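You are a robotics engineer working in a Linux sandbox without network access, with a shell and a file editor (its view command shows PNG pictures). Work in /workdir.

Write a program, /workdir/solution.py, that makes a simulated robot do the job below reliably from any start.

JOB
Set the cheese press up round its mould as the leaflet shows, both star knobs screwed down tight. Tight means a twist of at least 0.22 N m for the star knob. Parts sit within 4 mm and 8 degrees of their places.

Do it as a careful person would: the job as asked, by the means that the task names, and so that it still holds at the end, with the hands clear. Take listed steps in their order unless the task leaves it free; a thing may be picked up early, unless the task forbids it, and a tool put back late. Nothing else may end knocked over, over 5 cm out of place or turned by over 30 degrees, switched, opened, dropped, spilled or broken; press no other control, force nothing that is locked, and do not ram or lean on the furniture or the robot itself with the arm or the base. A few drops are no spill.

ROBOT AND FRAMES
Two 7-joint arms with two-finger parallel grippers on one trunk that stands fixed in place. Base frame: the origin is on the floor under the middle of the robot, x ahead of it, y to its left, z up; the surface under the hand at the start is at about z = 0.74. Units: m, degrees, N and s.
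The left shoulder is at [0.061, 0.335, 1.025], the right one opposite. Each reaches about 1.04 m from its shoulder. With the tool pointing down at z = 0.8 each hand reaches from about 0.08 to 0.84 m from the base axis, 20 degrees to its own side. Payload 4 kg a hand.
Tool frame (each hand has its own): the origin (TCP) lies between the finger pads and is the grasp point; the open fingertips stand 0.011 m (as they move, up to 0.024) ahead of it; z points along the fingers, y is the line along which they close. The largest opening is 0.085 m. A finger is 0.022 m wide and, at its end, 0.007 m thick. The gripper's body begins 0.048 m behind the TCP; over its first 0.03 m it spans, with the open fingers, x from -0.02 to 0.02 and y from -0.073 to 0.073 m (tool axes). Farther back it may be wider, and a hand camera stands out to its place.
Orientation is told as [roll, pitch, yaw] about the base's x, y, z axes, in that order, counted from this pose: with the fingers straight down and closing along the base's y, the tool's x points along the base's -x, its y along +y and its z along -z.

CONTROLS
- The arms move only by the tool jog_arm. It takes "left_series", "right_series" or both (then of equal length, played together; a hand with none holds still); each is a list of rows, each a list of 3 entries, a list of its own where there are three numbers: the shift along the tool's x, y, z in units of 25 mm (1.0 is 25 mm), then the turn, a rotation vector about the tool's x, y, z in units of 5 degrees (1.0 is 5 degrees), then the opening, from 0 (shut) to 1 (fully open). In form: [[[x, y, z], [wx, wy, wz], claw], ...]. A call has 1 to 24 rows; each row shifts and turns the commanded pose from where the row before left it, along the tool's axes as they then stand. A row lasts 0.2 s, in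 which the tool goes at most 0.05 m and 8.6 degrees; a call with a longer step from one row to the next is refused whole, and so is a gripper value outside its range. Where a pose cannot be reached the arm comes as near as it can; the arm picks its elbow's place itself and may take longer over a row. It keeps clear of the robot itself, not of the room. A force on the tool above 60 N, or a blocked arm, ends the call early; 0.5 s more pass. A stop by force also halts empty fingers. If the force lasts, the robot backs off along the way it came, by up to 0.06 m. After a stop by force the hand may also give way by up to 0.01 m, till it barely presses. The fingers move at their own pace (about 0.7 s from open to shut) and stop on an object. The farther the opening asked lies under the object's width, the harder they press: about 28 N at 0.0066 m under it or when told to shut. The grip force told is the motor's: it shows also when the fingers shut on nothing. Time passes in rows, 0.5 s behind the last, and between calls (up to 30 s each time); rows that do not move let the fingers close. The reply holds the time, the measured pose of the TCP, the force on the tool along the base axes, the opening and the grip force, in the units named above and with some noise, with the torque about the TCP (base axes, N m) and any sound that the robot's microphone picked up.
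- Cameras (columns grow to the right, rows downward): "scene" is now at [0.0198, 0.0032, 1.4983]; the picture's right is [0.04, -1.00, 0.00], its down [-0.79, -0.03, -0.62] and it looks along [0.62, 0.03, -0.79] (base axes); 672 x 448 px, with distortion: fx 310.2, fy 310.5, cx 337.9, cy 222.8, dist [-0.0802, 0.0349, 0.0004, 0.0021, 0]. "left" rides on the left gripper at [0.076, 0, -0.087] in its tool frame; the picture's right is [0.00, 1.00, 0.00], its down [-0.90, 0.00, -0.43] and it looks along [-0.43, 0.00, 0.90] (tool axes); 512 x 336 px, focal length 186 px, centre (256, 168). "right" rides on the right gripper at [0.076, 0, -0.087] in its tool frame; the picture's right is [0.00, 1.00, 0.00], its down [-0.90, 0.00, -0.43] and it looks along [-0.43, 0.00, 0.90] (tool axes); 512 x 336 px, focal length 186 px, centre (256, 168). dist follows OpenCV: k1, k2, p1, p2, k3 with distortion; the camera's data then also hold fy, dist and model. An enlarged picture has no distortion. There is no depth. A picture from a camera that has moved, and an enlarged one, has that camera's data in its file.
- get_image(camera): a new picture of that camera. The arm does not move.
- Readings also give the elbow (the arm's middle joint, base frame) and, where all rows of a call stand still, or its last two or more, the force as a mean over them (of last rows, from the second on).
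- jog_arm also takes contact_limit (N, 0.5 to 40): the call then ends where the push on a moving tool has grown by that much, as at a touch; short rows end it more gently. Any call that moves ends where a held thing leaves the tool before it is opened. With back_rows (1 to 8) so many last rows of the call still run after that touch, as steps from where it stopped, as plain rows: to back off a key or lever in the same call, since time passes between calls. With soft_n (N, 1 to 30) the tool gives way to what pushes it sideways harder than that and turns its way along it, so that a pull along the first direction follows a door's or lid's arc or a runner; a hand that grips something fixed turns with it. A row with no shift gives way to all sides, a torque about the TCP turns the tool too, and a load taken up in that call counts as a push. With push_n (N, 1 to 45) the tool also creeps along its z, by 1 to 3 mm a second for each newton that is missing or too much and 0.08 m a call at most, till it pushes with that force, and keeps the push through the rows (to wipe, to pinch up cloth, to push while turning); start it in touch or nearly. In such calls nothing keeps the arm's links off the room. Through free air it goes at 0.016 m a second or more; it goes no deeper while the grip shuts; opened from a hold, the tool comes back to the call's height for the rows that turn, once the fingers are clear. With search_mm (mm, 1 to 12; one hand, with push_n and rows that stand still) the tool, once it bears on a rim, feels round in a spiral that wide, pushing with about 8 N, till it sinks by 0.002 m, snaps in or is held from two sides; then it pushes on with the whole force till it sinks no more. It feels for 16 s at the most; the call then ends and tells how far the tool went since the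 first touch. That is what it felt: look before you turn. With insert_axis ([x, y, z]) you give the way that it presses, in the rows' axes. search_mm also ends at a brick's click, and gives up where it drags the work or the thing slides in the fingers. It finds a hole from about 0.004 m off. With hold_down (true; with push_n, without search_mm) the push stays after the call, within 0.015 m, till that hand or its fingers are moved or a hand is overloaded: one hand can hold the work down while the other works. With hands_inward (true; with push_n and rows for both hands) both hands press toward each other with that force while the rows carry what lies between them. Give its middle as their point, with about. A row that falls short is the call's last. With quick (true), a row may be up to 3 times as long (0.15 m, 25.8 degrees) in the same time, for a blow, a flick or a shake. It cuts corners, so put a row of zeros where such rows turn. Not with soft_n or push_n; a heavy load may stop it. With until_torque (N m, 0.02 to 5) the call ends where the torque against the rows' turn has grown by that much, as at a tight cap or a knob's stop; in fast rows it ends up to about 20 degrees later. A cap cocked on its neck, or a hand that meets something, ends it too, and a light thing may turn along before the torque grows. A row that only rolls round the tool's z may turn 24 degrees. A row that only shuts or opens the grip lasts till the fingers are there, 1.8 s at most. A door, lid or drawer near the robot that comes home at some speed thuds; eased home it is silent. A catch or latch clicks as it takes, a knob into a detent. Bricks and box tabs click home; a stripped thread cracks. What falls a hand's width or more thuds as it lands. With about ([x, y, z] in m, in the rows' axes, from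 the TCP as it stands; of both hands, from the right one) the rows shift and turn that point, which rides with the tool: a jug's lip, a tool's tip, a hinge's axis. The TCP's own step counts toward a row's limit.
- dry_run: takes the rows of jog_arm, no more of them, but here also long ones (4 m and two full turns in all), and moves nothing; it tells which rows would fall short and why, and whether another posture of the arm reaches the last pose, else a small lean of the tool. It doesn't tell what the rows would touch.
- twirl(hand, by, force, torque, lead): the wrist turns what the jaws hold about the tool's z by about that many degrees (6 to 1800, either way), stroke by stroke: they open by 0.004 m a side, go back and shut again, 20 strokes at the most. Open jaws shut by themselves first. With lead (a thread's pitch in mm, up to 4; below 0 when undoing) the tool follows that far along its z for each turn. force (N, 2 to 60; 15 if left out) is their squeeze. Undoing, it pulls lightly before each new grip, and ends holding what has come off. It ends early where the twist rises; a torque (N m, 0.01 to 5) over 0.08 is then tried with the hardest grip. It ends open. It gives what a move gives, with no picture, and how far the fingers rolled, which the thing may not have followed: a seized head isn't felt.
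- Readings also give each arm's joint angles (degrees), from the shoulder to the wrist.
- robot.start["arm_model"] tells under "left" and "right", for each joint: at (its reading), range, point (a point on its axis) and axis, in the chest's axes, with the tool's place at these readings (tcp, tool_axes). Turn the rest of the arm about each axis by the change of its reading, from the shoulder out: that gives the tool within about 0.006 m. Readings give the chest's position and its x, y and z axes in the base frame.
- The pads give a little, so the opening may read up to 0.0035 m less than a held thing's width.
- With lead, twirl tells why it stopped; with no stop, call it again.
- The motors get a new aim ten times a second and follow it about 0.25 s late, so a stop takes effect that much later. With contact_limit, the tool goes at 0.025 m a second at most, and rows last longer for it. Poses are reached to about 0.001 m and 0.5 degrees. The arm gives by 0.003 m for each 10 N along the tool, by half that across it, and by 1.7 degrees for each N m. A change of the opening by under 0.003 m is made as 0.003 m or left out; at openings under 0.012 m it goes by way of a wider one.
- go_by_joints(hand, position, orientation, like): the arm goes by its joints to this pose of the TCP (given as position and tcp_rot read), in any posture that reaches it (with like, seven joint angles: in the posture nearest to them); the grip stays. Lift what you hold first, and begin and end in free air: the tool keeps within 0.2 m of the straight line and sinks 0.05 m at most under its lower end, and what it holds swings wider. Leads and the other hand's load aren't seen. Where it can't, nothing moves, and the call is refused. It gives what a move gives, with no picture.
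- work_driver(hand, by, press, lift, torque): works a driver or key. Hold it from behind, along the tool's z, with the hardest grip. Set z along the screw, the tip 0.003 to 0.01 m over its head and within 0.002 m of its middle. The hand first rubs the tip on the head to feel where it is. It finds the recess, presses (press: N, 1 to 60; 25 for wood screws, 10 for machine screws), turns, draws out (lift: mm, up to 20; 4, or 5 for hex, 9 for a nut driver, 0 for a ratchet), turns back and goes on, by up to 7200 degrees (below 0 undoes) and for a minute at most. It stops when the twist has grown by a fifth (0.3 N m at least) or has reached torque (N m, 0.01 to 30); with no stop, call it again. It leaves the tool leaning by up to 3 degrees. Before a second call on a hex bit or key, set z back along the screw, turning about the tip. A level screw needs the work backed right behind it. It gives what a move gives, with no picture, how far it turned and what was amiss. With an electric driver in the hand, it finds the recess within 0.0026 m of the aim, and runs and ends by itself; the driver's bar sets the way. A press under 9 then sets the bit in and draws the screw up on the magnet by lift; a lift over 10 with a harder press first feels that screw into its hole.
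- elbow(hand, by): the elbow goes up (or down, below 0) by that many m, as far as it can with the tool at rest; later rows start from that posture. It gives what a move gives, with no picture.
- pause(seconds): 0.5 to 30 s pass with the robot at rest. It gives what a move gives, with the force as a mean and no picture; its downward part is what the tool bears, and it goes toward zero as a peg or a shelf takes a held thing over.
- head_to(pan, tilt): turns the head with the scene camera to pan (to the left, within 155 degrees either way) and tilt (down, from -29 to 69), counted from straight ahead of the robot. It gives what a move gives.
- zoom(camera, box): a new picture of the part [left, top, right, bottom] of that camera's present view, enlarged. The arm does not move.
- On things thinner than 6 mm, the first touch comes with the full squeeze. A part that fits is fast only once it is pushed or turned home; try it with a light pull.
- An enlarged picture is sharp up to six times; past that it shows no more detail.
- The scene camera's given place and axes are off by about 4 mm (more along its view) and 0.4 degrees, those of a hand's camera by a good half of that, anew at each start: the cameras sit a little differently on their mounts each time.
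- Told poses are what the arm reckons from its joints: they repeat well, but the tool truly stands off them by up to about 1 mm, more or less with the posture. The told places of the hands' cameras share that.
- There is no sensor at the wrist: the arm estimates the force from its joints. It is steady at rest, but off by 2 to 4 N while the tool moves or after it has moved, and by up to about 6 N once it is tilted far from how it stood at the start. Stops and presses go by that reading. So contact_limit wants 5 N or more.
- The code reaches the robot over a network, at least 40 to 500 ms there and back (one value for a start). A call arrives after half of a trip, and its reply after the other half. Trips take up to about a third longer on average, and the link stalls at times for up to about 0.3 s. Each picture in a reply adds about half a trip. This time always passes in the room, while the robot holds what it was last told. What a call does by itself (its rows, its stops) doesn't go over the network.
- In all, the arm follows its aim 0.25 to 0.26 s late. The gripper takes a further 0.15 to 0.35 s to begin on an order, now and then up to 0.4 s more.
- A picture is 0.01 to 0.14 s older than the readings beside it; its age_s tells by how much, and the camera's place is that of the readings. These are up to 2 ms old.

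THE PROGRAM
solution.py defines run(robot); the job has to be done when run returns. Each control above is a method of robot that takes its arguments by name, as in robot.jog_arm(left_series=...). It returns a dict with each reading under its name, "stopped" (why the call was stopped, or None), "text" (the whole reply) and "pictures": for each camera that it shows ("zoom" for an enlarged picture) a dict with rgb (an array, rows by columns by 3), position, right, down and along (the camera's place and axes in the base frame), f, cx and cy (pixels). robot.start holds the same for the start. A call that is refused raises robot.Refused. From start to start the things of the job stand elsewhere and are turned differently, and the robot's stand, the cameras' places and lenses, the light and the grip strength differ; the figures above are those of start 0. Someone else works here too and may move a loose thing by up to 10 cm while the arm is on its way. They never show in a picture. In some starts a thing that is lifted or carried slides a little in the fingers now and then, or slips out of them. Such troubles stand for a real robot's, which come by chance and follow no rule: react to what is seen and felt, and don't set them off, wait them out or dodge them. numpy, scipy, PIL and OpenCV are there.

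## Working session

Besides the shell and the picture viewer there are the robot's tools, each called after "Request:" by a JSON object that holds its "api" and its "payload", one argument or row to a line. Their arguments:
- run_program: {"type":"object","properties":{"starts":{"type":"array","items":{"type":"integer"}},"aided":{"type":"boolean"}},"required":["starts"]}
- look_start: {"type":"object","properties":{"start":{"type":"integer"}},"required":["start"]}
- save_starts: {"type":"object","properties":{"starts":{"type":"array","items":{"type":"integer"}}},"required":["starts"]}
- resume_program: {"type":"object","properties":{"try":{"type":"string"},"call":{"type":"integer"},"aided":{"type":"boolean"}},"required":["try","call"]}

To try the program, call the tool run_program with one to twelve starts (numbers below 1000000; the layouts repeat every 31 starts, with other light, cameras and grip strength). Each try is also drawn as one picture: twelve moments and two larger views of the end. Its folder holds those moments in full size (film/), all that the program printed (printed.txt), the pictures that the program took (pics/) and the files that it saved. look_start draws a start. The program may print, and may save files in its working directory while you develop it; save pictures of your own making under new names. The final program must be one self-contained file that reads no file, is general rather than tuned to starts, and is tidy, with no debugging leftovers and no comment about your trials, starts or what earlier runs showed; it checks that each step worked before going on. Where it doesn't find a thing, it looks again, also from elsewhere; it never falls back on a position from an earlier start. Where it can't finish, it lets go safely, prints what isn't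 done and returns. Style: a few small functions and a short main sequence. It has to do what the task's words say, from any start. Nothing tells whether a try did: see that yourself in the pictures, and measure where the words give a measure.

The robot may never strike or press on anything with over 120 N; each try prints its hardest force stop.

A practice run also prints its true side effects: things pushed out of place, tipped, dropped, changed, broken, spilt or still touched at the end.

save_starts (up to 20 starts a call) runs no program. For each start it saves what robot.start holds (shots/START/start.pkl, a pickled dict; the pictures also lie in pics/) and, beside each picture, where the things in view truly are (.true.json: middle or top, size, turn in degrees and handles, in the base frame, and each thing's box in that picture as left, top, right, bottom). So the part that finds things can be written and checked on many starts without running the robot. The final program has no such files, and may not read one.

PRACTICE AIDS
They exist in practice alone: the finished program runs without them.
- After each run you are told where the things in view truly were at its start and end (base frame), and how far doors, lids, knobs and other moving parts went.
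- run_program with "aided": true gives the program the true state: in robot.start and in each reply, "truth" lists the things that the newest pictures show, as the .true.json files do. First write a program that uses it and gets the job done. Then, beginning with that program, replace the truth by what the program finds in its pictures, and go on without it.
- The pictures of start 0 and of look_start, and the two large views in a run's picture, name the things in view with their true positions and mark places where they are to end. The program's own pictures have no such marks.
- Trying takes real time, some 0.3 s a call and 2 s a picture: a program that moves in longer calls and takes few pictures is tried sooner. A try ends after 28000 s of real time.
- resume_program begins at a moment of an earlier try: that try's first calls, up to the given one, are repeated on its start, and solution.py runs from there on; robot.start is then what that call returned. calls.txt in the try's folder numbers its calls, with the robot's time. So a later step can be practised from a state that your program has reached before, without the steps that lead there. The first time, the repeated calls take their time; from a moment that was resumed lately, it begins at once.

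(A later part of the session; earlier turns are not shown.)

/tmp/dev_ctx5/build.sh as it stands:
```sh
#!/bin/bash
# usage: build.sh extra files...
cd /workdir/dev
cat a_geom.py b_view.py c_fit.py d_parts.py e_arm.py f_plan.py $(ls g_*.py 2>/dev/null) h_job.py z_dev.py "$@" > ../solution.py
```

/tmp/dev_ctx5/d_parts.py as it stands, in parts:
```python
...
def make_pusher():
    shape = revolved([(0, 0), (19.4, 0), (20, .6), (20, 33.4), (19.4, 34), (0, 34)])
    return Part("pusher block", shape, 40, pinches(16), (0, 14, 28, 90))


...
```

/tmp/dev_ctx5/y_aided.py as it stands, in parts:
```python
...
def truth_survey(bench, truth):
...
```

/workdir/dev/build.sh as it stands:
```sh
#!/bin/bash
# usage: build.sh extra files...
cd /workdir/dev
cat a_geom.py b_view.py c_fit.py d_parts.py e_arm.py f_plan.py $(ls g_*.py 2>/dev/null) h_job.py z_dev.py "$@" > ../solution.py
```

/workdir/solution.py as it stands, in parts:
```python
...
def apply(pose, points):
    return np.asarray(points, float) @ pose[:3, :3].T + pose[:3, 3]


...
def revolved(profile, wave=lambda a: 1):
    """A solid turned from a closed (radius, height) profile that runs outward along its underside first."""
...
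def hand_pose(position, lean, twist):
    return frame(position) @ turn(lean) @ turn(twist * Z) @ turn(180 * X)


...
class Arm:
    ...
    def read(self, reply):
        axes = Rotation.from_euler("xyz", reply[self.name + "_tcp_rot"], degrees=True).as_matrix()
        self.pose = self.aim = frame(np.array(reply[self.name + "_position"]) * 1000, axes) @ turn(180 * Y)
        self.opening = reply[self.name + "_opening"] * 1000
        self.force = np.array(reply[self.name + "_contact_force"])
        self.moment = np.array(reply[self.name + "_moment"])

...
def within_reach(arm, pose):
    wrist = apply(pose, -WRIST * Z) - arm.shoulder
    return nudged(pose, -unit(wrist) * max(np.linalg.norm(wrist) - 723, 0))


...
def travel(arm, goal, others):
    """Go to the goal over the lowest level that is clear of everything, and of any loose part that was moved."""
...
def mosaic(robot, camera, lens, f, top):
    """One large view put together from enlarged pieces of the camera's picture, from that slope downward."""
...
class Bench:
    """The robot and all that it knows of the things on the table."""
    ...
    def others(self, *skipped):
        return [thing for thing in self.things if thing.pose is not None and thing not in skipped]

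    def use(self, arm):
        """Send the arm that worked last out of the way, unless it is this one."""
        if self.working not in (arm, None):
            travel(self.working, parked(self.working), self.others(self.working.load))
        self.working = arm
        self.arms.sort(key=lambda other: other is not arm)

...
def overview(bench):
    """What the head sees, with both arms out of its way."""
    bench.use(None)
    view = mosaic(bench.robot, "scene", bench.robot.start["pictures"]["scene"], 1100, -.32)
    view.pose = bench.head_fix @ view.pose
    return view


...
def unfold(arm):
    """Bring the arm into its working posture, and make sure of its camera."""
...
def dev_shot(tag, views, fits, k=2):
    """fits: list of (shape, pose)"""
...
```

View /tmp/m.png

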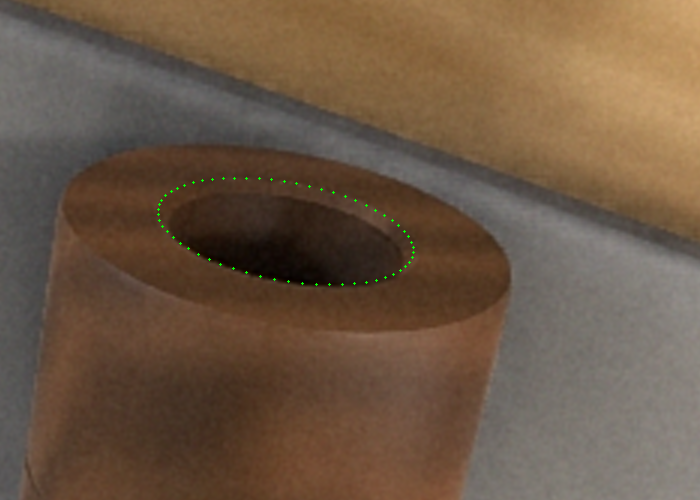

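```bash
cd /workdir/dev; python3 - <<'E'
def sub(f,a,b,n=1):
    s=open(f).read(); assert s.count(a)>=1,(f,a); open(f,'w').write(s.replace(a,b) if n==0 else s.replace(a,b,n))
sub('d_parts.py','revolved([(0, 0), (19.4, 0), (20, .6), (20, 33.4), (19.4, 34), (0, 34)])','revolved([(11.5, 0), (19.4, 0), (20, .6), (20, 33.4), (19.4, 34), (0, 34), (0, 24), (10.5, 24), (10.5, 1)])')
E
cat > x6.py <<'E'


def run(robot):
    bench = Bench(robot)
    for arm in bench.arms:
        unfold(arm)
    robot.head_to(pan=0, tilt=50)
    view = overview(bench)
    T = robot.get_image(camera="scene")["truth"]
    T = list(T) + [t for t in robot.start["truth"] if not any(u["name"] == t["name"] and np.allclose(u["centre"], t["centre"], atol=.005) for u in T)]
    pickle.dump(T, open("truth.pkl", "wb"))
    dev_shot("survey", [view], [], 1)
    truth_survey(bench, T)
    for arm in list(bench.arms):
        bench.use(arm)
        for along in (330, 90):
            over = apply(bench.board.pose, (along * arm.side, 40, 330))
            travel(arm, within_reach(arm, hand_pose(over, (0, 0, 0), 90 * arm.side)), bench.others())
            view = mosaic(bench.robot, arm.name, arm.lens, 550, -.66)
            view.pose = arm.pose @ arm.mount
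            dev_shot("sides", [view], [], 1)
E
./build.sh y_aided.py x6.py; python3 -c "exec(open('/workdir/solution.py').read())"
```

```text
(no output)
```

Request:
{"api": "run_program", "payload": {
  "starts": [62,63,64,65,66,67,68,69,70,71,72,73],
  "aided": true
}}

```text
start 62: the program ran to its end; ended at 45 s after 48 calls; force stops 0; side effects: none; picture: runs/027_start62/film.png
truly, at the start (base frame, m): cheese press base middle [0.635, -0.01, 0.834], turned -90.0 degrees; whey tray middle [0.466, 0.377, 0.76], turned -50.0 degrees; filled cheese mould middle [0.68, -0.195, 0.775], turned -90.0 degrees; blue follower disc middle [0.698, -0.375, 0.766], turned -165.0 degrees; pusher block middle [0.777, 0.307, 0.757], turned -40.0 degrees; pale pressure bar middle [0.533, -0.01, 0.765], turned -90.0 degrees; red gauge pin middle [0.59, -0.2, 0.782], turned -90.0 degrees; spring cup middle [0.481, 0.211, 0.755], turned -147.0 degrees; steel spring middle [0.598, 0.289, 0.765], turned 6.0 degrees; spring cup middle [0.471, -0.164, 0.755], turned 101.0 degrees; steel spring middle [0.629, -0.386, 0.765], turned -93.0 degrees; dark top bar middle [0.43, -0.087, 0.752], turned -95.0 degrees; star knob middle [0.575, 0.132, 0.759], turned 117.0 degrees; star knob middle [0.533, -0.411, 0.751], turned 110.0 degrees; grey parts board middle [0.595, -0.01, 0.752], turned -90.0 degrees
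truly, at the end (base frame, m): cheese press base middle [0.635, -0.01, 0.834], turned -90.0 degrees; whey tray middle [0.466, 0.377, 0.76], turned -50.0 degrees; filled cheese mould middle [0.68, -0.195, 0.775], turned -90.0 degrees; blue follower disc middle [0.698, -0.375, 0.766], turned -165.0 degrees; pusher block middle [0.777, 0.307, 0.757], turned -40.0 degrees; pale pressure bar middle [0.533, -0.01, 0.765], turned -90.0 degrees; red gauge pin middle [0.59, -0.2, 0.782], turned -90.0 degrees; spring cup middle [0.481, 0.211, 0.755], turned -147.0 degrees; steel spring middle [0.598, 0.289, 0.765], turned 6.0 degrees; spring cup middle [0.471, -0.164, 0.755], turned 101.0 degrees; steel spring middle [0.629, -0.386, 0.765], turned -93.0 degrees; dark top bar middle [0.43, -0.087, 0.752], turned -95.0 degrees; star knob middle [0.575, 0.132, 0.759], turned 117.0 degrees; star knob middle [0.533, -0.411, 0.751], turned 110.0 degrees; grey parts board middle [0.595, -0.01, 0.752], turned -90.0 degrees; cheese press leaflet middle [0.871, -0.014, 0.873], turned -89.0 degrees

start 63: the program ran to its end; ended at 46 s after 48 calls; force stops 0; side effects: none; picture: runs/027_start63/film.png
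truly, at the start (base frame, m): cheese press base middle [0.599, -0.056, 0.834], turned 95.0 degrees; whey tray middle [0.615, 0.142, 0.76], turned -90.0 degrees; filled cheese mould middle [0.626, -0.228, 0.775], turned -90.0 degrees; blue follower disc middle [0.601, -0.441, 0.764], turned 100.0 degrees; pusher block middle [0.715, 0.217, 0.757], turned 54.0 degrees; pale pressure bar middle [0.478, -0.043, 0.765], turned -90.0 degrees; red gauge pin middle [0.536, -0.233, 0.782], turned -90.0 degrees; spring cup middle [0.611, 0.341, 0.755], turned -80.0 degrees; steel spring middle [0.462, 0.308, 0.765], turned -4.0 degrees; spring cup middle [0.402, -0.278, 0.755], turned 40.0 degrees; steel spring middle [0.672, -0.369, 0.765], turned 129.0 degrees; dark top bar middle [0.422, 0.041, 0.762], turned -91.0 degrees; star knob middle [0.514, 0.256, 0.759], turned 116.0 degrees; star knob middle [0.459, -0.311, 0.759], turned -176.0 degrees; grey parts board middle [0.54, -0.043, 0.752], turned -90.0 degrees; cheese press leaflet middle [0.821, -0.058, 0.873], turned -88.0 degrees
truly, at the end (base frame, m): cheese press base middle [0.599, -0.056, 0.834], turned 95.0 degrees; whey tray middle [0.615, 0.142, 0.76], turned -90.0 degrees; filled cheese mould middle [0.626, -0.228, 0.775], turned -90.0 degrees; blue follower disc middle [0.601, -0.441, 0.764], turned 100.0 degrees; pusher block middle [0.715, 0.217, 0.757], turned 54.0 degrees; pale pressure bar middle [0.478, -0.043, 0.765], turned -90.0 degrees; red gauge pin middle [0.536, -0.233, 0.782], turned -90.0 degrees; spring cup middle [0.611, 0.341, 0.755], turned -80.0 degrees; steel spring middle [0.462, 0.308, 0.765], turned -4.0 degrees; spring cup middle [0.402, -0.278, 0.755], turned 40.0 degrees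; steel spring middle [0.672, -0.369, 0.765], turned 129.0 degrees; dark top bar middle [0.422, 0.041, 0.762], turned -91.0 degrees; star knob middle [0.514, 0.256, 0.759], turned 116.0 degrees; star knob middle [0.459, -0.311, 0.759], turned -176.0 degrees; grey parts board middle [0.54, -0.043, 0.752], turned -90.0 degrees; cheese press leaflet middle [0.821, -0.058, 0.873], turned -88.0 degrees

start 64: the program ran to its end; ended at 46 s after 48 calls; force stops 0; side effects: none; picture: runs/027_start64/film.png
truly, at the start (base frame, m): cheese press base middle [0.619, -0.031, 0.834], turned -92.0 degrees; whey tray middle [0.659, 0.153, 0.76], turned -92.0 degrees; filled cheese mould middle [0.679, -0.186, 0.775], turned -93.0 degrees; blue follower disc middle [0.622, -0.296, 0.766], turned -116.0 degrees; pusher block middle [0.793, 0.233, 0.757], turned 137.0 degrees; pale pressure bar middle [0.517, -0.028, 0.765], turned -92.0 degrees; red gauge pin middle [0.568, -0.219, 0.782], turned -92.0 degrees; spring cup middle [0.432, -0.161, 0.755], turned 30.0 degrees; steel spring middle [0.58, 0.171, 0.765], turned -79.0 degrees; spring cup middle [0.594, -0.183, 0.755], turned 166.0 degrees; steel spring middle [0.519, -0.336, 0.765], turned -75.0 degrees; dark top bar middle [0.42, 0.054, 0.751], turned 88.0 degrees; star knob middle [0.583, 0.32, 0.759], turned -84.0 degrees; star knob middle [0.527, -0.396, 0.759], turned 32.0 degrees; grey parts board middle [0.579, -0.03, 0.752], turned -92.0 degrees; cheese press leaflet middle [0.858, -0.058, 0.873], turned -89.0 degrees
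truly, at the end (base frame, m): cheese press base middle [0.619, -0.031, 0.834], turned -92.0 degrees; whey tray middle [0.659, 0.153, 0.76], turned -92.0 degrees; filled cheese mould middle [0.679, -0.186, 0.775], turned -93.0 degrees; blue follower disc middle [0.622, -0.296, 0.766], turned -116.0 degrees; pusher block middle [0.793, 0.233, 0.757], turned 137.0 degrees; pale pressure bar middle [0.517, -0.028, 0.765], turned -92.0 degrees; red gauge pin middle [0.568, -0.219, 0.782], turned -92.0 degrees; spring cup middle [0.432, -0.161, 0.755], turned 30.0 degrees; steel spring middle [0.58, 0.171, 0.765], turned -79.0 degrees; spring cup middle [0.594, -0.183, 0.755], turned 166.0 degrees; steel spring middle [0.519, -0.336, 0.765], turned -75.0 degrees; dark top bar middle [0.42, 0.054, 0.751], turned 88.0 degrees; star knob middle [0.583, 0.32, 0.759], turned -84.0 degrees; star knob middle [0.527, -0.396, 0.759], turned 32.0 degrees; grey parts board middle [0.579, -0.03, 0.752], turned -92.0 degrees; cheese press leaflet middle [0.858, -0.058, 0.873], turned -89.0 degrees

start 65: the program ran to its end; ended at 53 s after 47 calls; force stops 0; side effects: none; picture: runs/027_start65/film.png
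truly, at the start (base frame, m): cheese press base middle [0.567, 0.049, 0.834], turned -89.0 degrees; whey tray middle [0.404, 0.287, 0.76], turned -91.0 degrees; filled cheese mould middle [0.722, -0.245, 0.765], turned -127.0 degrees; blue follower disc middle [0.58, -0.232, 0.766], turned -13.0 degrees; pusher block middle [0.64, 0.431, 0.767], turned -59.0 degrees; pale pressure bar middle [0.465, 0.048, 0.765], turned -89.0 degrees; red gauge pin middle [0.524, -0.142, 0.782], turned -89.0 degrees; spring cup middle [0.429, 0.42, 0.755], turned -97.0 degrees; steel spring middle [0.475, 0.396, 0.765], turned 5.0 degrees; spring cup middle [0.464, -0.16, 0.755], turned 15.0 degrees; steel spring middle [0.584, -0.373, 0.751], turned -174.0 degrees; dark top bar middle [0.382, -0.049, 0.756], turned -85.0 degrees; star knob middle [0.569, 0.424, 0.759], turned -59.0 degrees; star knob middle [0.519, -0.333, 0.759], turned 55.0 degrees; grey parts board middle [0.527, 0.048, 0.752], turned -89.0 degrees; cheese press leaflet middle [0.824, 0.068, 0.873], turned -89.0 degrees
truly, at the end (base frame, m): cheese press base middle [0.567, 0.049, 0.834], turned -89.0 degrees; whey tray middle [0.404, 0.287, 0.76], turned -91.0 degrees; filled cheese mould middle [0.722, -0.245, 0.765], turned -127.0 degrees; blue follower disc middle [0.58, -0.232, 0.766], turned -13.0 degrees; pusher block middle [0.64, 0.431, 0.767], turned -59.0 degrees; pale pressure bar middle [0.465, 0.048, 0.765], turned -89.0 degrees; red gauge pin middle [0.524, -0.142, 0.782], turned -89.0 degrees; spring cup middle [0.429, 0.42, 0.755], turned -97.0 degrees; steel spring middle [0.475, 0.396, 0.765], turned 5.0 degrees; spring cup middle [0.464, -0.16, 0.755], turned 15.0 degrees; steel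 spring middle [0.584, -0.373, 0.751], turned -174.0 degrees; dark top bar middle [0.382, -0.049, 0.756], turned -85.0 degrees; star knob middle [0.569, 0.424, 0.759], turned -59.0 degrees; star knob middle [0.519, -0.333, 0.759], turned 55.0 degrees; grey parts board middle [0.527, 0.048, 0.752], turned -89.0 degrees; cheese press leaflet middle [0.824, 0.068, 0.873], turned -89.0 degrees

start 66: the program ran to its end; ended at 55 s after 48 calls; force stops 0; side effects: none; picture: runs/027_start66/film.png
truly, at the start (base frame, m): cheese press base middle [0.679, 0.054, 0.834], turned -90.0 degrees; whey tray middle [0.681, 0.251, 0.76], turned 20.0 degrees; filled cheese mould middle [0.723, -0.132, 0.775], turned -90.0 degrees; blue follower disc middle [0.507, -0.27, 0.766], turned -4.0 degrees; pusher block middle [0.801, 0.35, 0.764], turned 9.0 degrees; pale pressure bar middle [0.577, 0.054, 0.765], turned -90.0 degrees; red gauge pin middle [0.633, -0.136, 0.782], turned -90.0 degrees; spring cup middle [0.486, 0.249, 0.753], turned -54.0 degrees; steel spring middle [0.573, 0.273, 0.765], turned -15.0 degrees; spring cup middle [0.594, -0.124, 0.755], turned 36.0 degrees; steel spring middle [0.543, -0.201, 0.765], turned 27.0 degrees; dark top bar middle [0.524, 0.055, 0.764], turned -90.0 degrees; star knob middle [0.48, 0.298, 0.751], turned 86.0 degrees; star knob middle [0.588, -0.314, 0.759], turned 143.0 degrees; grey parts board middle [0.639, 0.054, 0.752], turned -90.0 degrees
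truly, at the end (base frame, m): cheese press base middle [0.679, 0.054, 0.834], turned -90.0 degrees; whey tray middle [0.681, 0.251, 0.76], turned 20.0 degrees; filled cheese mould middle [0.723, -0.132, 0.775], turned -90.0 degrees; blue follower disc middle [0.507, -0.27, 0.766], turned -4.0 degrees; pusher block middle [0.801, 0.35, 0.764], turned 9.0 degrees; pale pressure bar middle [0.577, 0.054, 0.765], turned -90.0 degrees; red gauge pin middle [0.633, -0.136, 0.782], turned -90.0 degrees; spring cup middle [0.486, 0.249, 0.753], turned -54.0 degrees; steel spring middle [0.573, 0.273, 0.765], turned -15.0 degrees; spring cup middle [0.594, -0.124, 0.755], turned 36.0 degrees; steel spring middle [0.543, -0.201, 0.765], turned 27.0 degrees; dark top bar middle [0.524, 0.055, 0.764], turned -90.0 degrees; star knob middle [0.48, 0.298, 0.751], turned 86.0 degrees; star knob middle [0.588, -0.314, 0.759], turned 143.0 degrees; grey parts board middle [0.639, 0.054, 0.752], turned -90.0 degrees; cheese press leaflet middle [0.909, -0.002, 0.873], turned -89.0 degrees

start 67: the program ran to its end; ended at 60 s after 48 calls; force stops 0; side effects: none; picture: runs/027_start67/film.png
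truly, at the start (base frame, m): cheese press base middle [0.735, 0.07, 0.834], turned -90.0 degrees; whey tray middle [0.77, 0.255, 0.76], turned -90.0 degrees; filled cheese mould middle [0.78, -0.115, 0.775], turned -90.0 degrees; blue follower disc middle [0.712, -0.24, 0.766], turned -10.0 degrees; pusher block middle [0.771, 0.423, 0.767], turned 141.0 degrees; pale pressure bar middle [0.633, 0.069, 0.765], turned -90.0 degrees; red gauge pin middle [0.69, -0.121, 0.782], turned -90.0 degrees; spring cup middle [0.687, 0.301, 0.755], turned -64.0 degrees; steel spring middle [0.661, 0.405, 0.765], turned -17.0 degrees; spring cup middle [0.653, -0.134, 0.755], turned 47.0 degrees; steel spring middle [0.785, -0.282, 0.765], turned -103.0 degrees; dark top bar middle [0.58, 0.069, 0.764], turned -90.0 degrees; star knob middle [0.582, 0.33, 0.759], turned -131.0 degrees; star knob middle [0.688, -0.331, 0.751], turned 128.0 degrees; grey parts board middle [0.695, 0.069, 0.752], turned -90.0 degrees
truly, at the end (base frame, m): cheese press base middle [0.735, 0.07, 0.834], turned -90.0 degrees; whey tray middle [0.77, 0.255, 0.76], turned -90.0 degrees; filled cheese mould middle [0.78, -0.115, 0.775], turned -90.0 degrees; blue follower disc middle [0.712, -0.24, 0.766], turned -10.0 degrees; pusher block middle [0.771, 0.423, 0.767], turned 141.0 degrees; pale pressure bar middle [0.633, 0.069, 0.765], turned -90.0 degrees; red gauge pin middle [0.69, -0.121, 0.782], turned -90.0 degrees; spring cup middle [0.687, 0.301, 0.755], turned -64.0 degrees; steel spring middle [0.661, 0.405, 0.765], turned -17.0 degrees; spring cup middle [0.653, -0.134, 0.755], turned 47.0 degrees; steel spring middle [0.785, -0.282, 0.765], turned -103.0 degrees; dark top bar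 middle [0.58, 0.069, 0.764], turned -90.0 degrees; star knob middle [0.582, 0.33, 0.759], turned -131.0 degrees; star knob middle [0.688, -0.331, 0.751], turned 128.0 degrees; grey parts board middle [0.695, 0.069, 0.752], turned -90.0 degrees; cheese press leaflet middle [0.967, 0.075, 0.873], turned -91.0 degrees

start 68: the program ran to its end; ended at 50 s after 48 calls; force stops 0; side effects: none; picture: runs/027_start68/film.png
truly, at the start (base frame, m): cheese press base middle [0.687, -0.048, 0.834], turned 87.0 degrees; whey tray middle [0.67, 0.125, 0.76], turned -90.0 degrees; filled cheese mould middle [0.76, -0.366, 0.772], turned 165.0 degrees; blue follower disc middle [0.514, -0.447, 0.766], turned 61.0 degrees; pusher block middle [0.788, 0.196, 0.757], turned -41.0 degrees; pale pressure bar middle [0.533, -0.06, 0.765], turned -90.0 degrees; red gauge pin middle [0.59, -0.25, 0.782], turned -90.0 degrees; spring cup middle [0.439, 0.166, 0.752], turned 102.0 degrees; steel spring middle [0.57, 0.137, 0.765], turned -111.0 degrees; spring cup middle [0.439, -0.272, 0.752], turned -129.0 degrees; steel spring middle [0.601, -0.315, 0.765], turned 18.0 degrees; dark top bar middle [0.423, -0.001, 0.746], turned -89.0 degrees; star knob middle [0.492, 0.2, 0.759], turned 22.0 degrees; star knob middle [0.68, -0.297, 0.759], turned 87.0 degrees; grey parts board middle [0.595, -0.06, 0.752], turned -90.0 degrees; cheese press leaflet middle [0.88, -0.068, 0.873], turned -90.0 degrees
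truly, at the end (base frame, m): cheese press base middle [0.687, -0.048, 0.834], turned 87.0 degrees; whey tray middle [0.67, 0.125, 0.76], turned -90.0 degrees; filled cheese mould middle [0.76, -0.366, 0.772], turned 165.0 degrees; blue follower disc middle [0.514, -0.447, 0.766], turned 61.0 degrees; pusher block middle [0.788, 0.196, 0.757], turned -41.0 degrees; pale pressure bar middle [0.533, -0.06, 0.765], turned -90.0 degrees; red gauge pin middle [0.59, -0.25, 0.782], turned -90.0 degrees; spring cup middle [0.439, 0.166, 0.752], turned 102.0 degrees; steel spring middle [0.57, 0.137, 0.765], turned -111.0 degrees; spring cup middle [0.439, -0.272, 0.752], turned -129.0 degrees; steel spring middle [0.601, -0.315, 0.765], turned 18.0 degrees; dark top bar middle [0.423, -0.001, 0.746], turned -89.0 degrees; star knob middle [0.492, 0.2, 0.759], turned 22.0 degrees; star knob middle [0.68, -0.297, 0.759], turned 87.0 degrees; grey parts board middle [0.595, -0.06, 0.752], turned -90.0 degrees; cheese press leaflet middle [0.88, -0.068, 0.873], turned -90.0 degrees

start 69: the program ran to its end; ended at 63 s after 48 calls; force stops 0; side effects: none; picture: runs/027_start69/film.png
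truly, at the start (base frame, m): cheese press base middle [0.585, -0.01, 0.834], turned -90.0 degrees; whey tray middle [0.62, 0.175, 0.76], turned -90.0 degrees; filled cheese mould middle [0.622, -0.185, 0.775], turned 88.0 degrees; blue follower disc middle [0.483, -0.412, 0.763], turned 92.0 degrees; pusher block middle [0.656, 0.32, 0.767], turned 28.0 degrees; pale pressure bar middle [0.483, -0.01, 0.765], turned -90.0 degrees; red gauge pin middle [0.54, -0.2, 0.782], turned -90.0 degrees; spring cup middle [0.416, 0.362, 0.755], turned -92.0 degrees; steel spring middle [0.523, 0.216, 0.765], turned 170.0 degrees; spring cup middle [0.54, -0.161, 0.755], turned 130.0 degrees; steel spring middle [0.588, -0.367, 0.765], turned 47.0 degrees; dark top bar middle [0.404, -0.116, 0.756], turned 110.0 degrees; star knob middle [0.581, 0.37, 0.759], turned -56.0 degrees; star knob middle [0.424, -0.288, 0.759], turned 77.0 degrees; grey parts board middle [0.545, -0.01, 0.752], turned -90.0 degrees; cheese press leaflet middle [0.819, -0.101, 0.873], turned -91.0 degrees
truly, at the end (base frame, m): cheese press base middle [0.585, -0.01, 0.834], turned -90.0 degrees; whey tray middle [0.62, 0.175, 0.76], turned -90.0 degrees; filled cheese mould middle [0.622, -0.185, 0.775], turned 88.0 degrees; blue follower disc middle [0.483, -0.412, 0.763], turned 92.0 degrees; pusher block middle [0.656, 0.32, 0.767], turned 28.0 degrees; pale pressure bar middle [0.483, -0.01, 0.765], turned -90.0 degrees; red gauge pin middle [0.54, -0.2, 0.782], turned -90.0 degrees; spring cup middle [0.416, 0.362, 0.755], turned -92.0 degrees; steel spring middle [0.523, 0.216, 0.765], turned 170.0 degrees; spring cup middle [0.54, -0.161, 0.755], turned 130.0 degrees; steel spring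 middle [0.588, -0.367, 0.765], turned 47.0 degrees; dark top bar middle [0.404, -0.116, 0.756], turned 110.0 degrees; star knob middle [0.581, 0.37, 0.759], turned -56.0 degrees; star knob middle [0.424, -0.288, 0.759], turned 77.0 degrees; grey parts board middle [0.545, -0.01, 0.752], turned -90.0 degrees; cheese press leaflet middle [0.819, -0.101, 0.873], turned -91.0 degrees

start 70: the program ran to its end; ended at 46 s after 48 calls; force stops 0; side effects: none; picture: runs/027_start70/film.png
truly, at the start (base frame, m): cheese press base middle [0.627, 0.031, 0.834], turned -88.0 degrees; whey tray middle [0.579, 0.363, 0.76], turned 176.0 degrees; filled cheese mould middle [0.677, -0.152, 0.775], turned -88.0 degrees; blue follower disc middle [0.577, -0.351, 0.766], turned 37.0 degrees; pusher block middle [0.788, 0.296, 0.757], turned 88.0 degrees; pale pressure bar middle [0.525, 0.028, 0.765], turned -88.0 degrees; red gauge pin middle [0.587, -0.16, 0.782], turned -88.0 degrees; spring cup middle [0.495, 0.299, 0.755], turned -1.0 degrees; steel spring middle [0.483, -0.003, 0.765], turned 124.0 degrees; spring cup middle [0.545, -0.135, 0.755], turned -148.0 degrees; steel spring middle [0.731, -0.3, 0.765], turned 76.0 degrees; dark top bar middle [0.416, -0.066, 0.746], turned -86.0 degrees; star knob middle [0.553, 0.225, 0.759], turned -157.0 degrees; star knob middle [0.578, -0.26, 0.759], turned -179.0 degrees; grey parts board middle [0.587, 0.03, 0.752], turned -88.0 degrees; cheese press leaflet middle [0.869, -0.041, 0.873], turned -89.0 degrees
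truly, at the end (base frame, m): cheese press base middle [0.627, 0.031, 0.834], turned -88.0 degrees; whey tray middle [0.579, 0.363, 0.76], turned 176.0 degrees; filled cheese mould middle [0.677, -0.152, 0.775], turned -88.0 degrees; blue follower disc middle [0.577, -0.351, 0.766], turned 37.0 degrees; pusher block middle [0.788, 0.296, 0.757], turned 88.0 degrees; pale pressure bar middle [0.525, 0.028, 0.765], turned -88.0 degrees; red gauge pin middle [0.587, -0.16, 0.782], turned -88.0 degrees; spring cup middle [0.495, 0.299, 0.755], turned -1.0 degrees; steel spring middle [0.483, -0.003, 0.765], turned 124.0 degrees; spring cup middle [0.545, -0.135, 0.755], turned -148.0 degrees; steel spring middle [0.731, -0.3, 0.765], turned 76.0 degrees; dark top bar middle [0.416, -0.066, 0.746], turned -86.0 degrees; star knob middle [0.553, 0.225, 0.759], turned -157.0 degrees; star knob middle [0.578, -0.26, 0.759], turned -179.0 degrees; grey parts board middle [0.587, 0.03, 0.752], turned -88.0 degrees; cheese press leaflet middle [0.869, -0.041, 0.873], turned -89.0 degrees

start 71: the program ran to its end; ended at 56 s after 47 calls; force stops 0; side effects: none; picture: runs/027_start71/film.png
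truly, at the start (base frame, m): cheese press base middle [0.652, 0.051, 0.834], turned 94.0 degrees; whey tray middle [0.658, 0.233, 0.76], turned -89.0 degrees; filled cheese mould middle [0.78, -0.24, 0.765], turned -10.0 degrees; blue follower disc middle [0.542, -0.322, 0.766], turned 112.0 degrees; pusher block middle [0.783, 0.378, 0.757], turned -33.0 degrees; pale pressure bar middle [0.547, 0.116, 0.763], turned -90.0 degrees; red gauge pin middle [0.584, -0.143, 0.782], turned -89.0 degrees; spring cup middle [0.502, -0.089, 0.755], turned 167.0 degrees; steel spring middle [0.607, 0.426, 0.765], turned -42.0 degrees; spring cup middle [0.449, -0.205, 0.755], turned 92.0 degrees; steel spring middle [0.573, -0.23, 0.765], turned -53.0 degrees; dark top bar middle [0.427, -0.04, 0.752], turned 91.0 degrees; star knob middle [0.56, 0.337, 0.759], turned 141.0 degrees; star knob middle [0.624, -0.354, 0.751], turned -30.0 degrees; grey parts board middle [0.586, 0.047, 0.752], turned -89.0 degrees
truly, at the end (base frame, m): cheese press base middle [0.652, 0.051, 0.834], turned 94.0 degrees; whey tray middle [0.658, 0.233, 0.76], turned -89.0 degrees; filled cheese mould middle [0.78, -0.24, 0.765], turned -10.0 degrees; blue follower disc middle [0.542, -0.322, 0.766], turned 112.0 degrees; pusher block middle [0.783, 0.378, 0.757], turned -33.0 degrees; pale pressure bar middle [0.547, 0.116, 0.763], turned -90.0 degrees; red gauge pin middle [0.584, -0.143, 0.782], turned -89.0 degrees; spring cup middle [0.502, -0.089, 0.755], turned 167.0 degrees; steel spring middle [0.607, 0.426, 0.765], turned -42.0 degrees; spring cup middle [0.449, -0.205, 0.755], turned 92.0 degrees; steel spring middle [0.573, -0.23, 0.765], turned -53.0 degrees; dark top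 bar middle [0.427, -0.04, 0.752], turned 91.0 degrees; star knob middle [0.56, 0.337, 0.759], turned 141.0 degrees; star knob middle [0.624, -0.354, 0.751], turned -30.0 degrees; grey parts board middle [0.586, 0.047, 0.752], turned -89.0 degrees; cheese press leaflet middle [0.855, 0.044, 0.873], turned -90.0 degrees

start 72: the program ran to its end; ended at 55 s after 48 calls; force stops 0; side effects: none; picture: runs/027_start72/film.png
truly, at the start (base frame, m): cheese press base middle [0.585, -0.11, 0.834], turned -90.0 degrees; whey tray middle [0.62, 0.075, 0.76], turned -90.0 degrees; filled cheese mould middle [0.63, -0.295, 0.775], turned -90.0 degrees; blue follower disc middle [0.601, -0.399, 0.766], turned -26.0 degrees; pusher block middle [0.644, 0.269, 0.767], turned -75.0 degrees; pale pressure bar middle [0.483, -0.11, 0.765], turned -90.0 degrees; red gauge pin middle [0.54, -0.3, 0.782], turned -90.0 degrees; spring cup middle [0.541, -0.259, 0.755], turned 173.0 degrees; steel spring middle [0.489, 0.12, 0.765], turned 50.0 degrees; spring cup middle [0.407, -0.26, 0.755], turned 15.0 degrees; steel spring middle [0.64, -0.478, 0.765], turned 56.0 degrees; dark top bar middle [0.43, -0.11, 0.764], turned -90.0 degrees; star knob middle [0.423, 0.129, 0.759], turned -174.0 degrees; star knob middle [0.549, -0.48, 0.759], turned 47.0 degrees; grey parts board middle [0.545, -0.11, 0.752], turned -90.0 degrees
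truly, at the end (base frame, m): cheese press base middle [0.585, -0.11, 0.834], turned -90.0 degrees; whey tray middle [0.62, 0.075, 0.76], turned -90.0 degrees; filled cheese mould middle [0.63, -0.295, 0.775], turned -90.0 degrees; blue follower disc middle [0.601, -0.399, 0.766], turned -26.0 degrees; pusher block middle [0.644, 0.269, 0.767], turned -75.0 degrees; pale pressure bar middle [0.483, -0.11, 0.765], turned -90.0 degrees; red gauge pin middle [0.54, -0.3, 0.782], turned -90.0 degrees; spring cup middle [0.541, -0.259, 0.755], turned 173.0 degrees; steel spring middle [0.489, 0.12, 0.765], turned 50.0 degrees; spring cup middle [0.407, -0.26, 0.755], turned 15.0 degrees; steel spring middle [0.64, -0.478, 0.765], turned 56.0 degrees; dark top bar middle [0.43, -0.11, 0.764], turned -90.0 degrees; star knob middle [0.423, 0.129, 0.759], turned -174.0 degrees; star knob middle [0.549, -0.48, 0.759], turned 47.0 degrees; grey parts board middle [0.545, -0.11, 0.752], turned -90.0 degrees; cheese press leaflet middle [0.824, -0.132, 0.873], turned -88.0 degrees

start 73: the program crashed; ended at 25 s after 16 calls; force stops 0; side effects: none; picture: runs/027_start73/film.png
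truly, at the start (base frame, m): cheese press base middle [0.735, 0.09, 0.834], turned -90.0 degrees; whey tray middle [0.77, 0.275, 0.76], turned -90.0 degrees; filled cheese mould middle [0.804, -0.11, 0.775], turned -67.0 degrees; blue follower disc middle [0.601, -0.219, 0.766], turned 23.0 degrees; pusher block middle [0.879, 0.389, 0.757], turned 39.0 degrees; pale pressure bar middle [0.633, 0.09, 0.765], turned -90.0 degrees; red gauge pin middle [0.69, -0.1, 0.782], turned -90.0 degrees; spring cup middle [0.537, 0.285, 0.751], turned 142.0 degrees; steel spring middle [0.663, 0.275, 0.765], turned 71.0 degrees; spring cup middle [0.537, -0.141, 0.751], turned -51.0 degrees; steel spring middle [0.583, -0.142, 0.765], turned -137.0 degrees; dark top bar middle [0.51, 0.121, 0.746], turned -86.0 degrees; star knob middle [0.691, 0.45, 0.759], turned 14.0 degrees; star knob middle [0.757, -0.298, 0.759], turned -48.0 degrees
truly, at the end (base frame, m): cheese press base middle [0.735, 0.09, 0.834], turned -90.0 degrees; whey tray middle [0.77, 0.275, 0.76], turned -90.0 degrees; filled cheese mould middle [0.804, -0.11, 0.775], turned -67.0 degrees; blue follower disc middle [0.601, -0.219, 0.766], turned 23.0 degrees; pusher block middle [0.879, 0.389, 0.757], turned 39.0 degrees; pale pressure bar middle [0.633, 0.09, 0.765], turned -90.0 degrees; red gauge pin middle [0.69, -0.1, 0.782], turned -90.0 degrees; spring cup middle [0.537, 0.285, 0.751], turned 142.0 degrees; steel spring middle [0.663, 0.275, 0.765], turned 71.0 degrees; spring cup middle [0.537, -0.141, 0.751], turned -51.0 degrees; steel spring middle [0.583, -0.142, 0.765], turned -137.0 degrees; dark top bar middle [0.51, 0.121, 0.746], turned -86.0 degrees; star knob middle [0.691,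 0.45, 0.759], turned 14.0 degrees; star knob middle [0.757, -0.298, 0.759], turned -48.0 degrees
Traceback (most recent call last):
  File "solution.py", line 1556, in run
    truth_survey(bench, T)
    ~~~~~~~~~~~~^^^^^^^^^^
  File "solution.py", line 1488, in truth_survey
    truth.remove(t)
    ~~~~~~~~~~~~^^^
ValueError: list.remove(x): x not in list
```

```bash
cd /workdir; ls dev; wc -l dev/*.py; cat dev/build.sh; cat dev/a_geom.py dev/b_view.py
```

```text
a_geom.py
b_view.py
build.sh
c_fit.py
cal006.pkl
d_parts.py
e1.py
e2.py
e3.py
e_arm.py
f_plan.py
fitdims.py
g_find.py
h_job.py
lg.sh
lib0.py
meas.py
mont.py
s.py
st.sh
state.py
t.py
u.py
vm.py
x1.py
x2.py
x3.py
x4.py
x5.py
x6.py
xk.py
y_aided.py
z_dev.py
   151 dev/a_geom.py
   101 dev/b_view.py
    92 dev/c_fit.py
   128 dev/d_parts.py
    24 dev/e1.py
    31 dev/e2.py
    31 dev/e3.py
   178 dev/e_arm.py
   154 dev/f_plan.py
    35 dev/fitdims.py
   112 dev/g_find.py
   515 dev/h_job.py
    53 dev/lib0.py
    36 dev/meas.py
    12 dev/mont.py
     5 dev/s.py
     1 dev/state.py
     6 dev/t.py
    22 dev/u.py
    12 dev/vm.py
    20 dev/x1.py
    31 dev/x2.py
    35 dev/x3.py
    11 dev/x4.py
    23 dev/x5.py
    21 dev/x6.py
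    46 dev/xk.py
    69 dev/y_aided.py
    43 dev/z_dev.py
  1998 total
#!/bin/bash
# usage: build.sh extra files...
cd /workdir/dev
cat a_geom.py b_view.py c_fit.py d_parts.py e_arm.py f_plan.py $(ls g_*.py 2>/dev/null) h_job.py z_dev.py "$@" > ../solution.py
"""Assembles the cheese press. Lengths are in mm, angles in degrees, poses are 4x4 matrices."""
from copy import copy
from dataclasses import dataclass
from functools import cache, partial
from itertools import product, zip_longest

import cv2
import numpy as np
from numpy.linalg import inv
from scipy.spatial.transform import Rotation

X, Y, Z = np.eye(3)


# ---------------------------------------------------------------- poses

def unit(v):
    return v / np.maximum(np.linalg.norm(v, axis=-1, keepdims=True), 1e-9)


def frame(at=(0, 0, 0), axes=np.eye(3)):
    pose = np.eye(4)
    pose[:3, :3], pose[:3, 3] = axes, at
    return pose


def turn(vector):
    return frame(axes=Rotation.from_rotvec(vector, degrees=True).as_matrix())


def turn_of(pose):
    return Rotation.from_matrix(pose[:3, :3]).as_rotvec(degrees=True)


def apply(pose, points):
    return np.asarray(points, float) @ pose[:3, :3].T + pose[:3, 3]


def nudged(pose, shift=(0, 0, 0), vector=(0, 0, 0)):
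    """The pose shifted, and turned about its own origin, along the outer axes."""
    return frame(pose[:3, 3] + shift, turn(vector)[:3, :3] @ pose[:3, :3])


def raised(pose, height):
    return frame(pose[:3, 3] + height * Z, pose[:3, :3])


def difference(pose, other):
    """The shift and the turn that lead from the other pose to this one."""
    return np.r_[pose[:3, 3] - other[:3, 3], turn_of(pose @ inv(other))]


def angle(a, b):
    return np.degrees(np.arccos(np.clip(unit(a) @ unit(b), -1, 1)))


def heading(v):
    return np.degrees(np.arctan2(v[1], v[0]))


def spaced(first, last, longest):
    return np.linspace(first, last, 1 + int(np.ceil(abs(last - first) / longest)))


# ---------------------------------------------------------------- shapes

@dataclass
class Shape:
    """Edges are rows of (point, tangent, radius): with a radius, the outline of a round bar."""
    edges: np.ndarray
    distance: callable

    def __add__(self, other):
        return Shape(np.vstack([self.edges, other.edges]),
                     lambda p: np.minimum(self.distance(p), other.distance(p)))

    def placed(self, pose):
        edges = np.c_[apply(pose, self.edges[:, :3]), self.edges[:, 3:6] @ pose[:3, :3].T, self.edges[:, 6]]
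        back = inv(pose)
        return Shape(edges, lambda p: self.distance(apply(back, p)))


def path(points, radius=0):
    middles, tangents = (points[1:] + points[:-1]) / 2, unit(np.diff(points, axis=0))
    return np.vstack([np.c_[middles, tangents, np.full(len(middles), r)] for r in {radius, -radius}])


def line(a, b, radius=0, step=3):
    return path(np.linspace(a, b, 2 + int(np.linalg.norm(np.subtract(a, b)) / step)), radius)


def circle(radius, z, x=0, wave=lambda a: 1):
    a = np.radians(np.arange(-.5, 360))
    rows = path(np.c_[x + radius * wave(a) * np.cos(a), radius * wave(a) * np.sin(a), np.full(len(a), z)])
    return rows[::12 if radius < 7 else 6 if radius < 25 else 4]


def revolved(profile, wave=lambda a: 1):
    """A solid turned from a closed (radius, height) profile that runs outward along its underside first."""
    corners = np.array(profile, float)
    low = np.array([-4, corners[:, 1].min() - 4])
    high = corners.max(0) + 4
    mask = np.zeros(((high - low) * 8).astype(int)[::-1] + 1, np.uint8)
    drawn = np.where([True, False] & (corners == 0), low, corners)
    cv2.fillPoly(mask, [np.round((drawn - low) * 8).astype(np.int32)], 1)
    table = (cv2.distanceTransform(1 - mask, cv2.DIST_L2, 5) - cv2.distanceTransform(mask, cv2.DIST_L2, 5)) / 8

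    def distance(p):
        r, z = np.hypot(p[..., 0], p[..., 1]) / wave(np.arctan2(p[..., 1], p[..., 0])), p[..., 2]
        near_r, near_z = np.minimum(r, high[0] - .2), np.clip(z, low[1], high[1] - .2)
        inner = table[((near_z - low[1]) * 8 + .5).astype(int), ((near_r - low[0]) * 8 + .5).astype(int)]
        return inner + np.hypot(r - near_r, z - near_z)

    edges = [circle(r, z, wave=wave) for r, z in corners if r > 0]
    edges += [line((0, 0, z0), (0, 0, z1), r0, 1.5) for (r0, z0), (r1, z1) in zip(corners, corners[1:])
              if r0 == r1 and z1 > z0 + 4 and wave(0) == 1]
    return Shape(np.vstack(edges), distance)


def box(size, rounding=0):
    half = np.array(size) / 2
    corners = np.array(list(product((-1, 1), repeat=3))) * (half - rounding)
    edges = [line(a, b, rounding, 3 if np.abs(a - b).sum() < 40 else 6) for a, b in product(corners, corners)
             if (a != b).sum() == 1 and a.sum() < b.sum()]

    def distance(p):
        out = np.abs(p) - half + rounding
        return np.linalg.norm(np.maximum(out, 0), axis=-1) + np.minimum(out.max(-1), 0) - rounding

    return Shape(np.vstack(edges), distance)


def block(low, high, rounding=0):
    return box(np.subtract(high, low), rounding).placed(frame(np.add(low, high) / 2))


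def with_edges(shape, *edges):
    return Shape(np.vstack([shape.edges, *edges]), shape.distance)


def coil(radius, wire, turns, heights):
    """A spring whose wire is at the given heights after the given numbers of turns."""
    t = np.linspace(0, turns[-1], int(24 * turns[-1]) + 1)
    points = np.c_[radius * np.cos(2 * np.pi * t), radius * np.sin(2 * np.pi * t), np.interp(t, turns, heights)]

    def distance(p):
        laps = np.arctan2(p[..., 1], p[..., 0])[..., None] / (2 * np.pi) % 1 + np.arange(np.ceil(turns[-1]))
        gap = np.abs(np.interp(laps, turns, heights) - p[..., 2:]).min(-1)
        return np.hypot(np.hypot(p[..., 0], p[..., 1]) - radius, gap) - wire

    return Shape(path(points, wire), distance)


# ---------------------------------------------------------------- pictures

class View:
    """A picture with the pose of its camera, and whatever may stand in front of the things sought."""

    def __init__(self, picture, pose, screens=(), faint=.15):
        self.rgb, self.pose, self.screens, self.faint = picture["rgb"], pose, screens, faint
        self.f, self.centre = picture["f"], np.array([picture["cx"], picture["cy"]]) - .5
        tone = cv2.GaussianBlur(np.sqrt(self.rgb.astype(np.float32) + 8), (0, 0), 1)
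        self.slope = [cv2.Sobel(tone, -1, 1, 0) / 8, cv2.Sobel(tone, -1, 0, 1) / 8]
        self.lines = self.thin_lines()

    def thin_lines(self):
        """For each pixel on an edge, the cosine and sine of twice its direction, times its clearness."""
        gx, gy = self.slope
        both = np.dstack([(gx * gx - gy * gy).sum(2), 2 * (gx * gy).sum(2)])
        power = np.linalg.norm(both, axis=2)
        way = np.arctan2(both[..., 1], both[..., 0]) / 2
        step = np.dstack([np.cos(way), np.sin(way)])
        grid = np.dstack(np.meshgrid(np.arange(power.shape[1]), np.arange(power.shape[0])))
        ridge = (power >= sample(power, grid + step)) & (power > sample(power, grid - step))
        floor = self.faint ** 2 + 6 * np.percentile(power, 35)
        return (both * (ridge / (power + floor))[..., None]).astype(np.float32)

    def past(self, others, part):
        """The same view, knowing that the other parts may hide this one."""
        sight = np.linspace(part.middle, self.pose[:3, 3], 30)
        view = copy(self)
        view.screens = [*self.screens, *(o for o in others if o.distance(sight).min() < part.radius)]
        return view

    def project(self, points, shifts=None):
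        """The points' pixels; with shifts, a row of them for each shift."""
        q = np.moveaxis(apply(inv(self.pose), points), -1, 0)
        if shifts is not None:
            q = q[:, None].astype(np.float32) + (shifts @ self.pose[:3, :3]).T[..., None].astype(np.float32)
        depth = np.maximum(q[2], 1) / self.f
        return np.stack([q[0] / depth + float(self.centre[0]), q[1] / depth + float(self.centre[1])], -1)

    def scale(self, point):
        """Pixels for each mm at that point."""
        return self.f / apply(inv(self.pose), point)[2]

    def on_level(self, pixels, z):
        rays = np.insert((np.asarray(pixels) - self.centre) / self.f, 2, 1, axis=-1) @ self.pose[:3, :3].T
        return self.pose[:3, 3] + rays * (z - self.pose[2, 3]) / rays[..., 2:]

    def outline(self, shape, pose):
        """The shape's edge points that show in this picture, with their pixels and their normals there."""
        eye = apply(inv(pose), self.pose[:3, 3])
        points, tangents, radii = shape.edges[:, :3], shape.edges[:, 3:6], shape.edges[:, 6:]
        sight = eye - points
        side = unit(np.cross(tangents, sight))
        toward = np.cross(side, tangents)
        share = radii / np.maximum((toward * sight).sum(1, keepdims=True), 1.01 * np.abs(radii) + 1e-9)
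        points = points + radii * (side * np.sqrt(1 - share ** 2) + toward * share)
        pixels = self.project(apply(pose, points))
        keep = ((pixels > 3) & (pixels < np.array(self.rgb.shape[1::-1]) - 4)).all(1)
        points, tangents, pixels = points[keep], tangents[keep], pixels[keep]
        rays = points[:, None] + unit(eye - points)[:, None] * np.geomspace(1, 110, 34)[:, None]
        keep = shape.distance(rays).min(1, initial=9) > -.25
        for screen in self.screens:
            keep[keep] = in_sight(apply(pose, points[keep]), self.pose[:3, 3], screen)
        points, pixels = points[keep], pixels[keep]
        along = unit(self.project(apply(pose, points + .1 * tangents[keep])) - pixels)
        return apply(pose, points), pixels, along[:, ::-1] * (1, -1)

    def nearest_edges(self, pixels, normals, reach):
        """How far along each normal the best edge lies, and how clear it is."""
        steps = np.arange(-np.ceil(reach) - 1, np.ceil(reach) + 2)
        spots = pixels[:, None] + normals[:, None] * steps[:, None]
        along = normals[:, None, ::-1] * (1, -1)
        gx, gy = (sum(sample(g, spots + k * along) for k in (-2, 0, 2)) / 3 for g in self.slope)
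        nx, ny = normals[:, None, :1], normals[:, None, 1:]
        across = np.linalg.norm(gx * nx + gy * ny, axis=2)
        slanted = np.linalg.norm(gx * ny - gy * nx, axis=2)[:, 1:-1]
        before, here, after = across[:, :-2], across[:, 1:-1], across[:, 2:]
        peak = (here >= before) & (here > after) & (here > 2 * slanted)
        offset = steps[1:-1] + np.where(peak, (before - after) / np.minimum(before - 2 * here + after, -1e-9) / 2, 0)
        clear = peak * here ** 2 / (here ** 2 + self.faint ** 2)
        best = np.arange(len(pixels)), (clear * np.exp(-(offset / reach) ** 2)).argmax(1)
        return offset[best], clear[best]


def in_sight(points, eye, screen):
    """Which of the points the screen does not hide from the eye."""
    way, span = unit(eye - points), np.linalg.norm(eye - points, axis=1)
    gone, clear = np.ones(len(points)), np.ones(len(points), bool)
    while (going := np.flatnonzero(clear & (gone < span))).size:
        room = screen.distance(points[going] + way[going] * gone[going, None])
        clear[going] = room > .3
        gone[going] += np.maximum(room, 3)
    return clear


def sample(image, spots):
    """The image's values at rows of pixels."""
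    return np.concatenate([cv2.remap(image, some.astype(np.float32), None, cv2.INTER_LINEAR)
                           for some in np.split(spots, range(30000, len(spots), 30000))])
```

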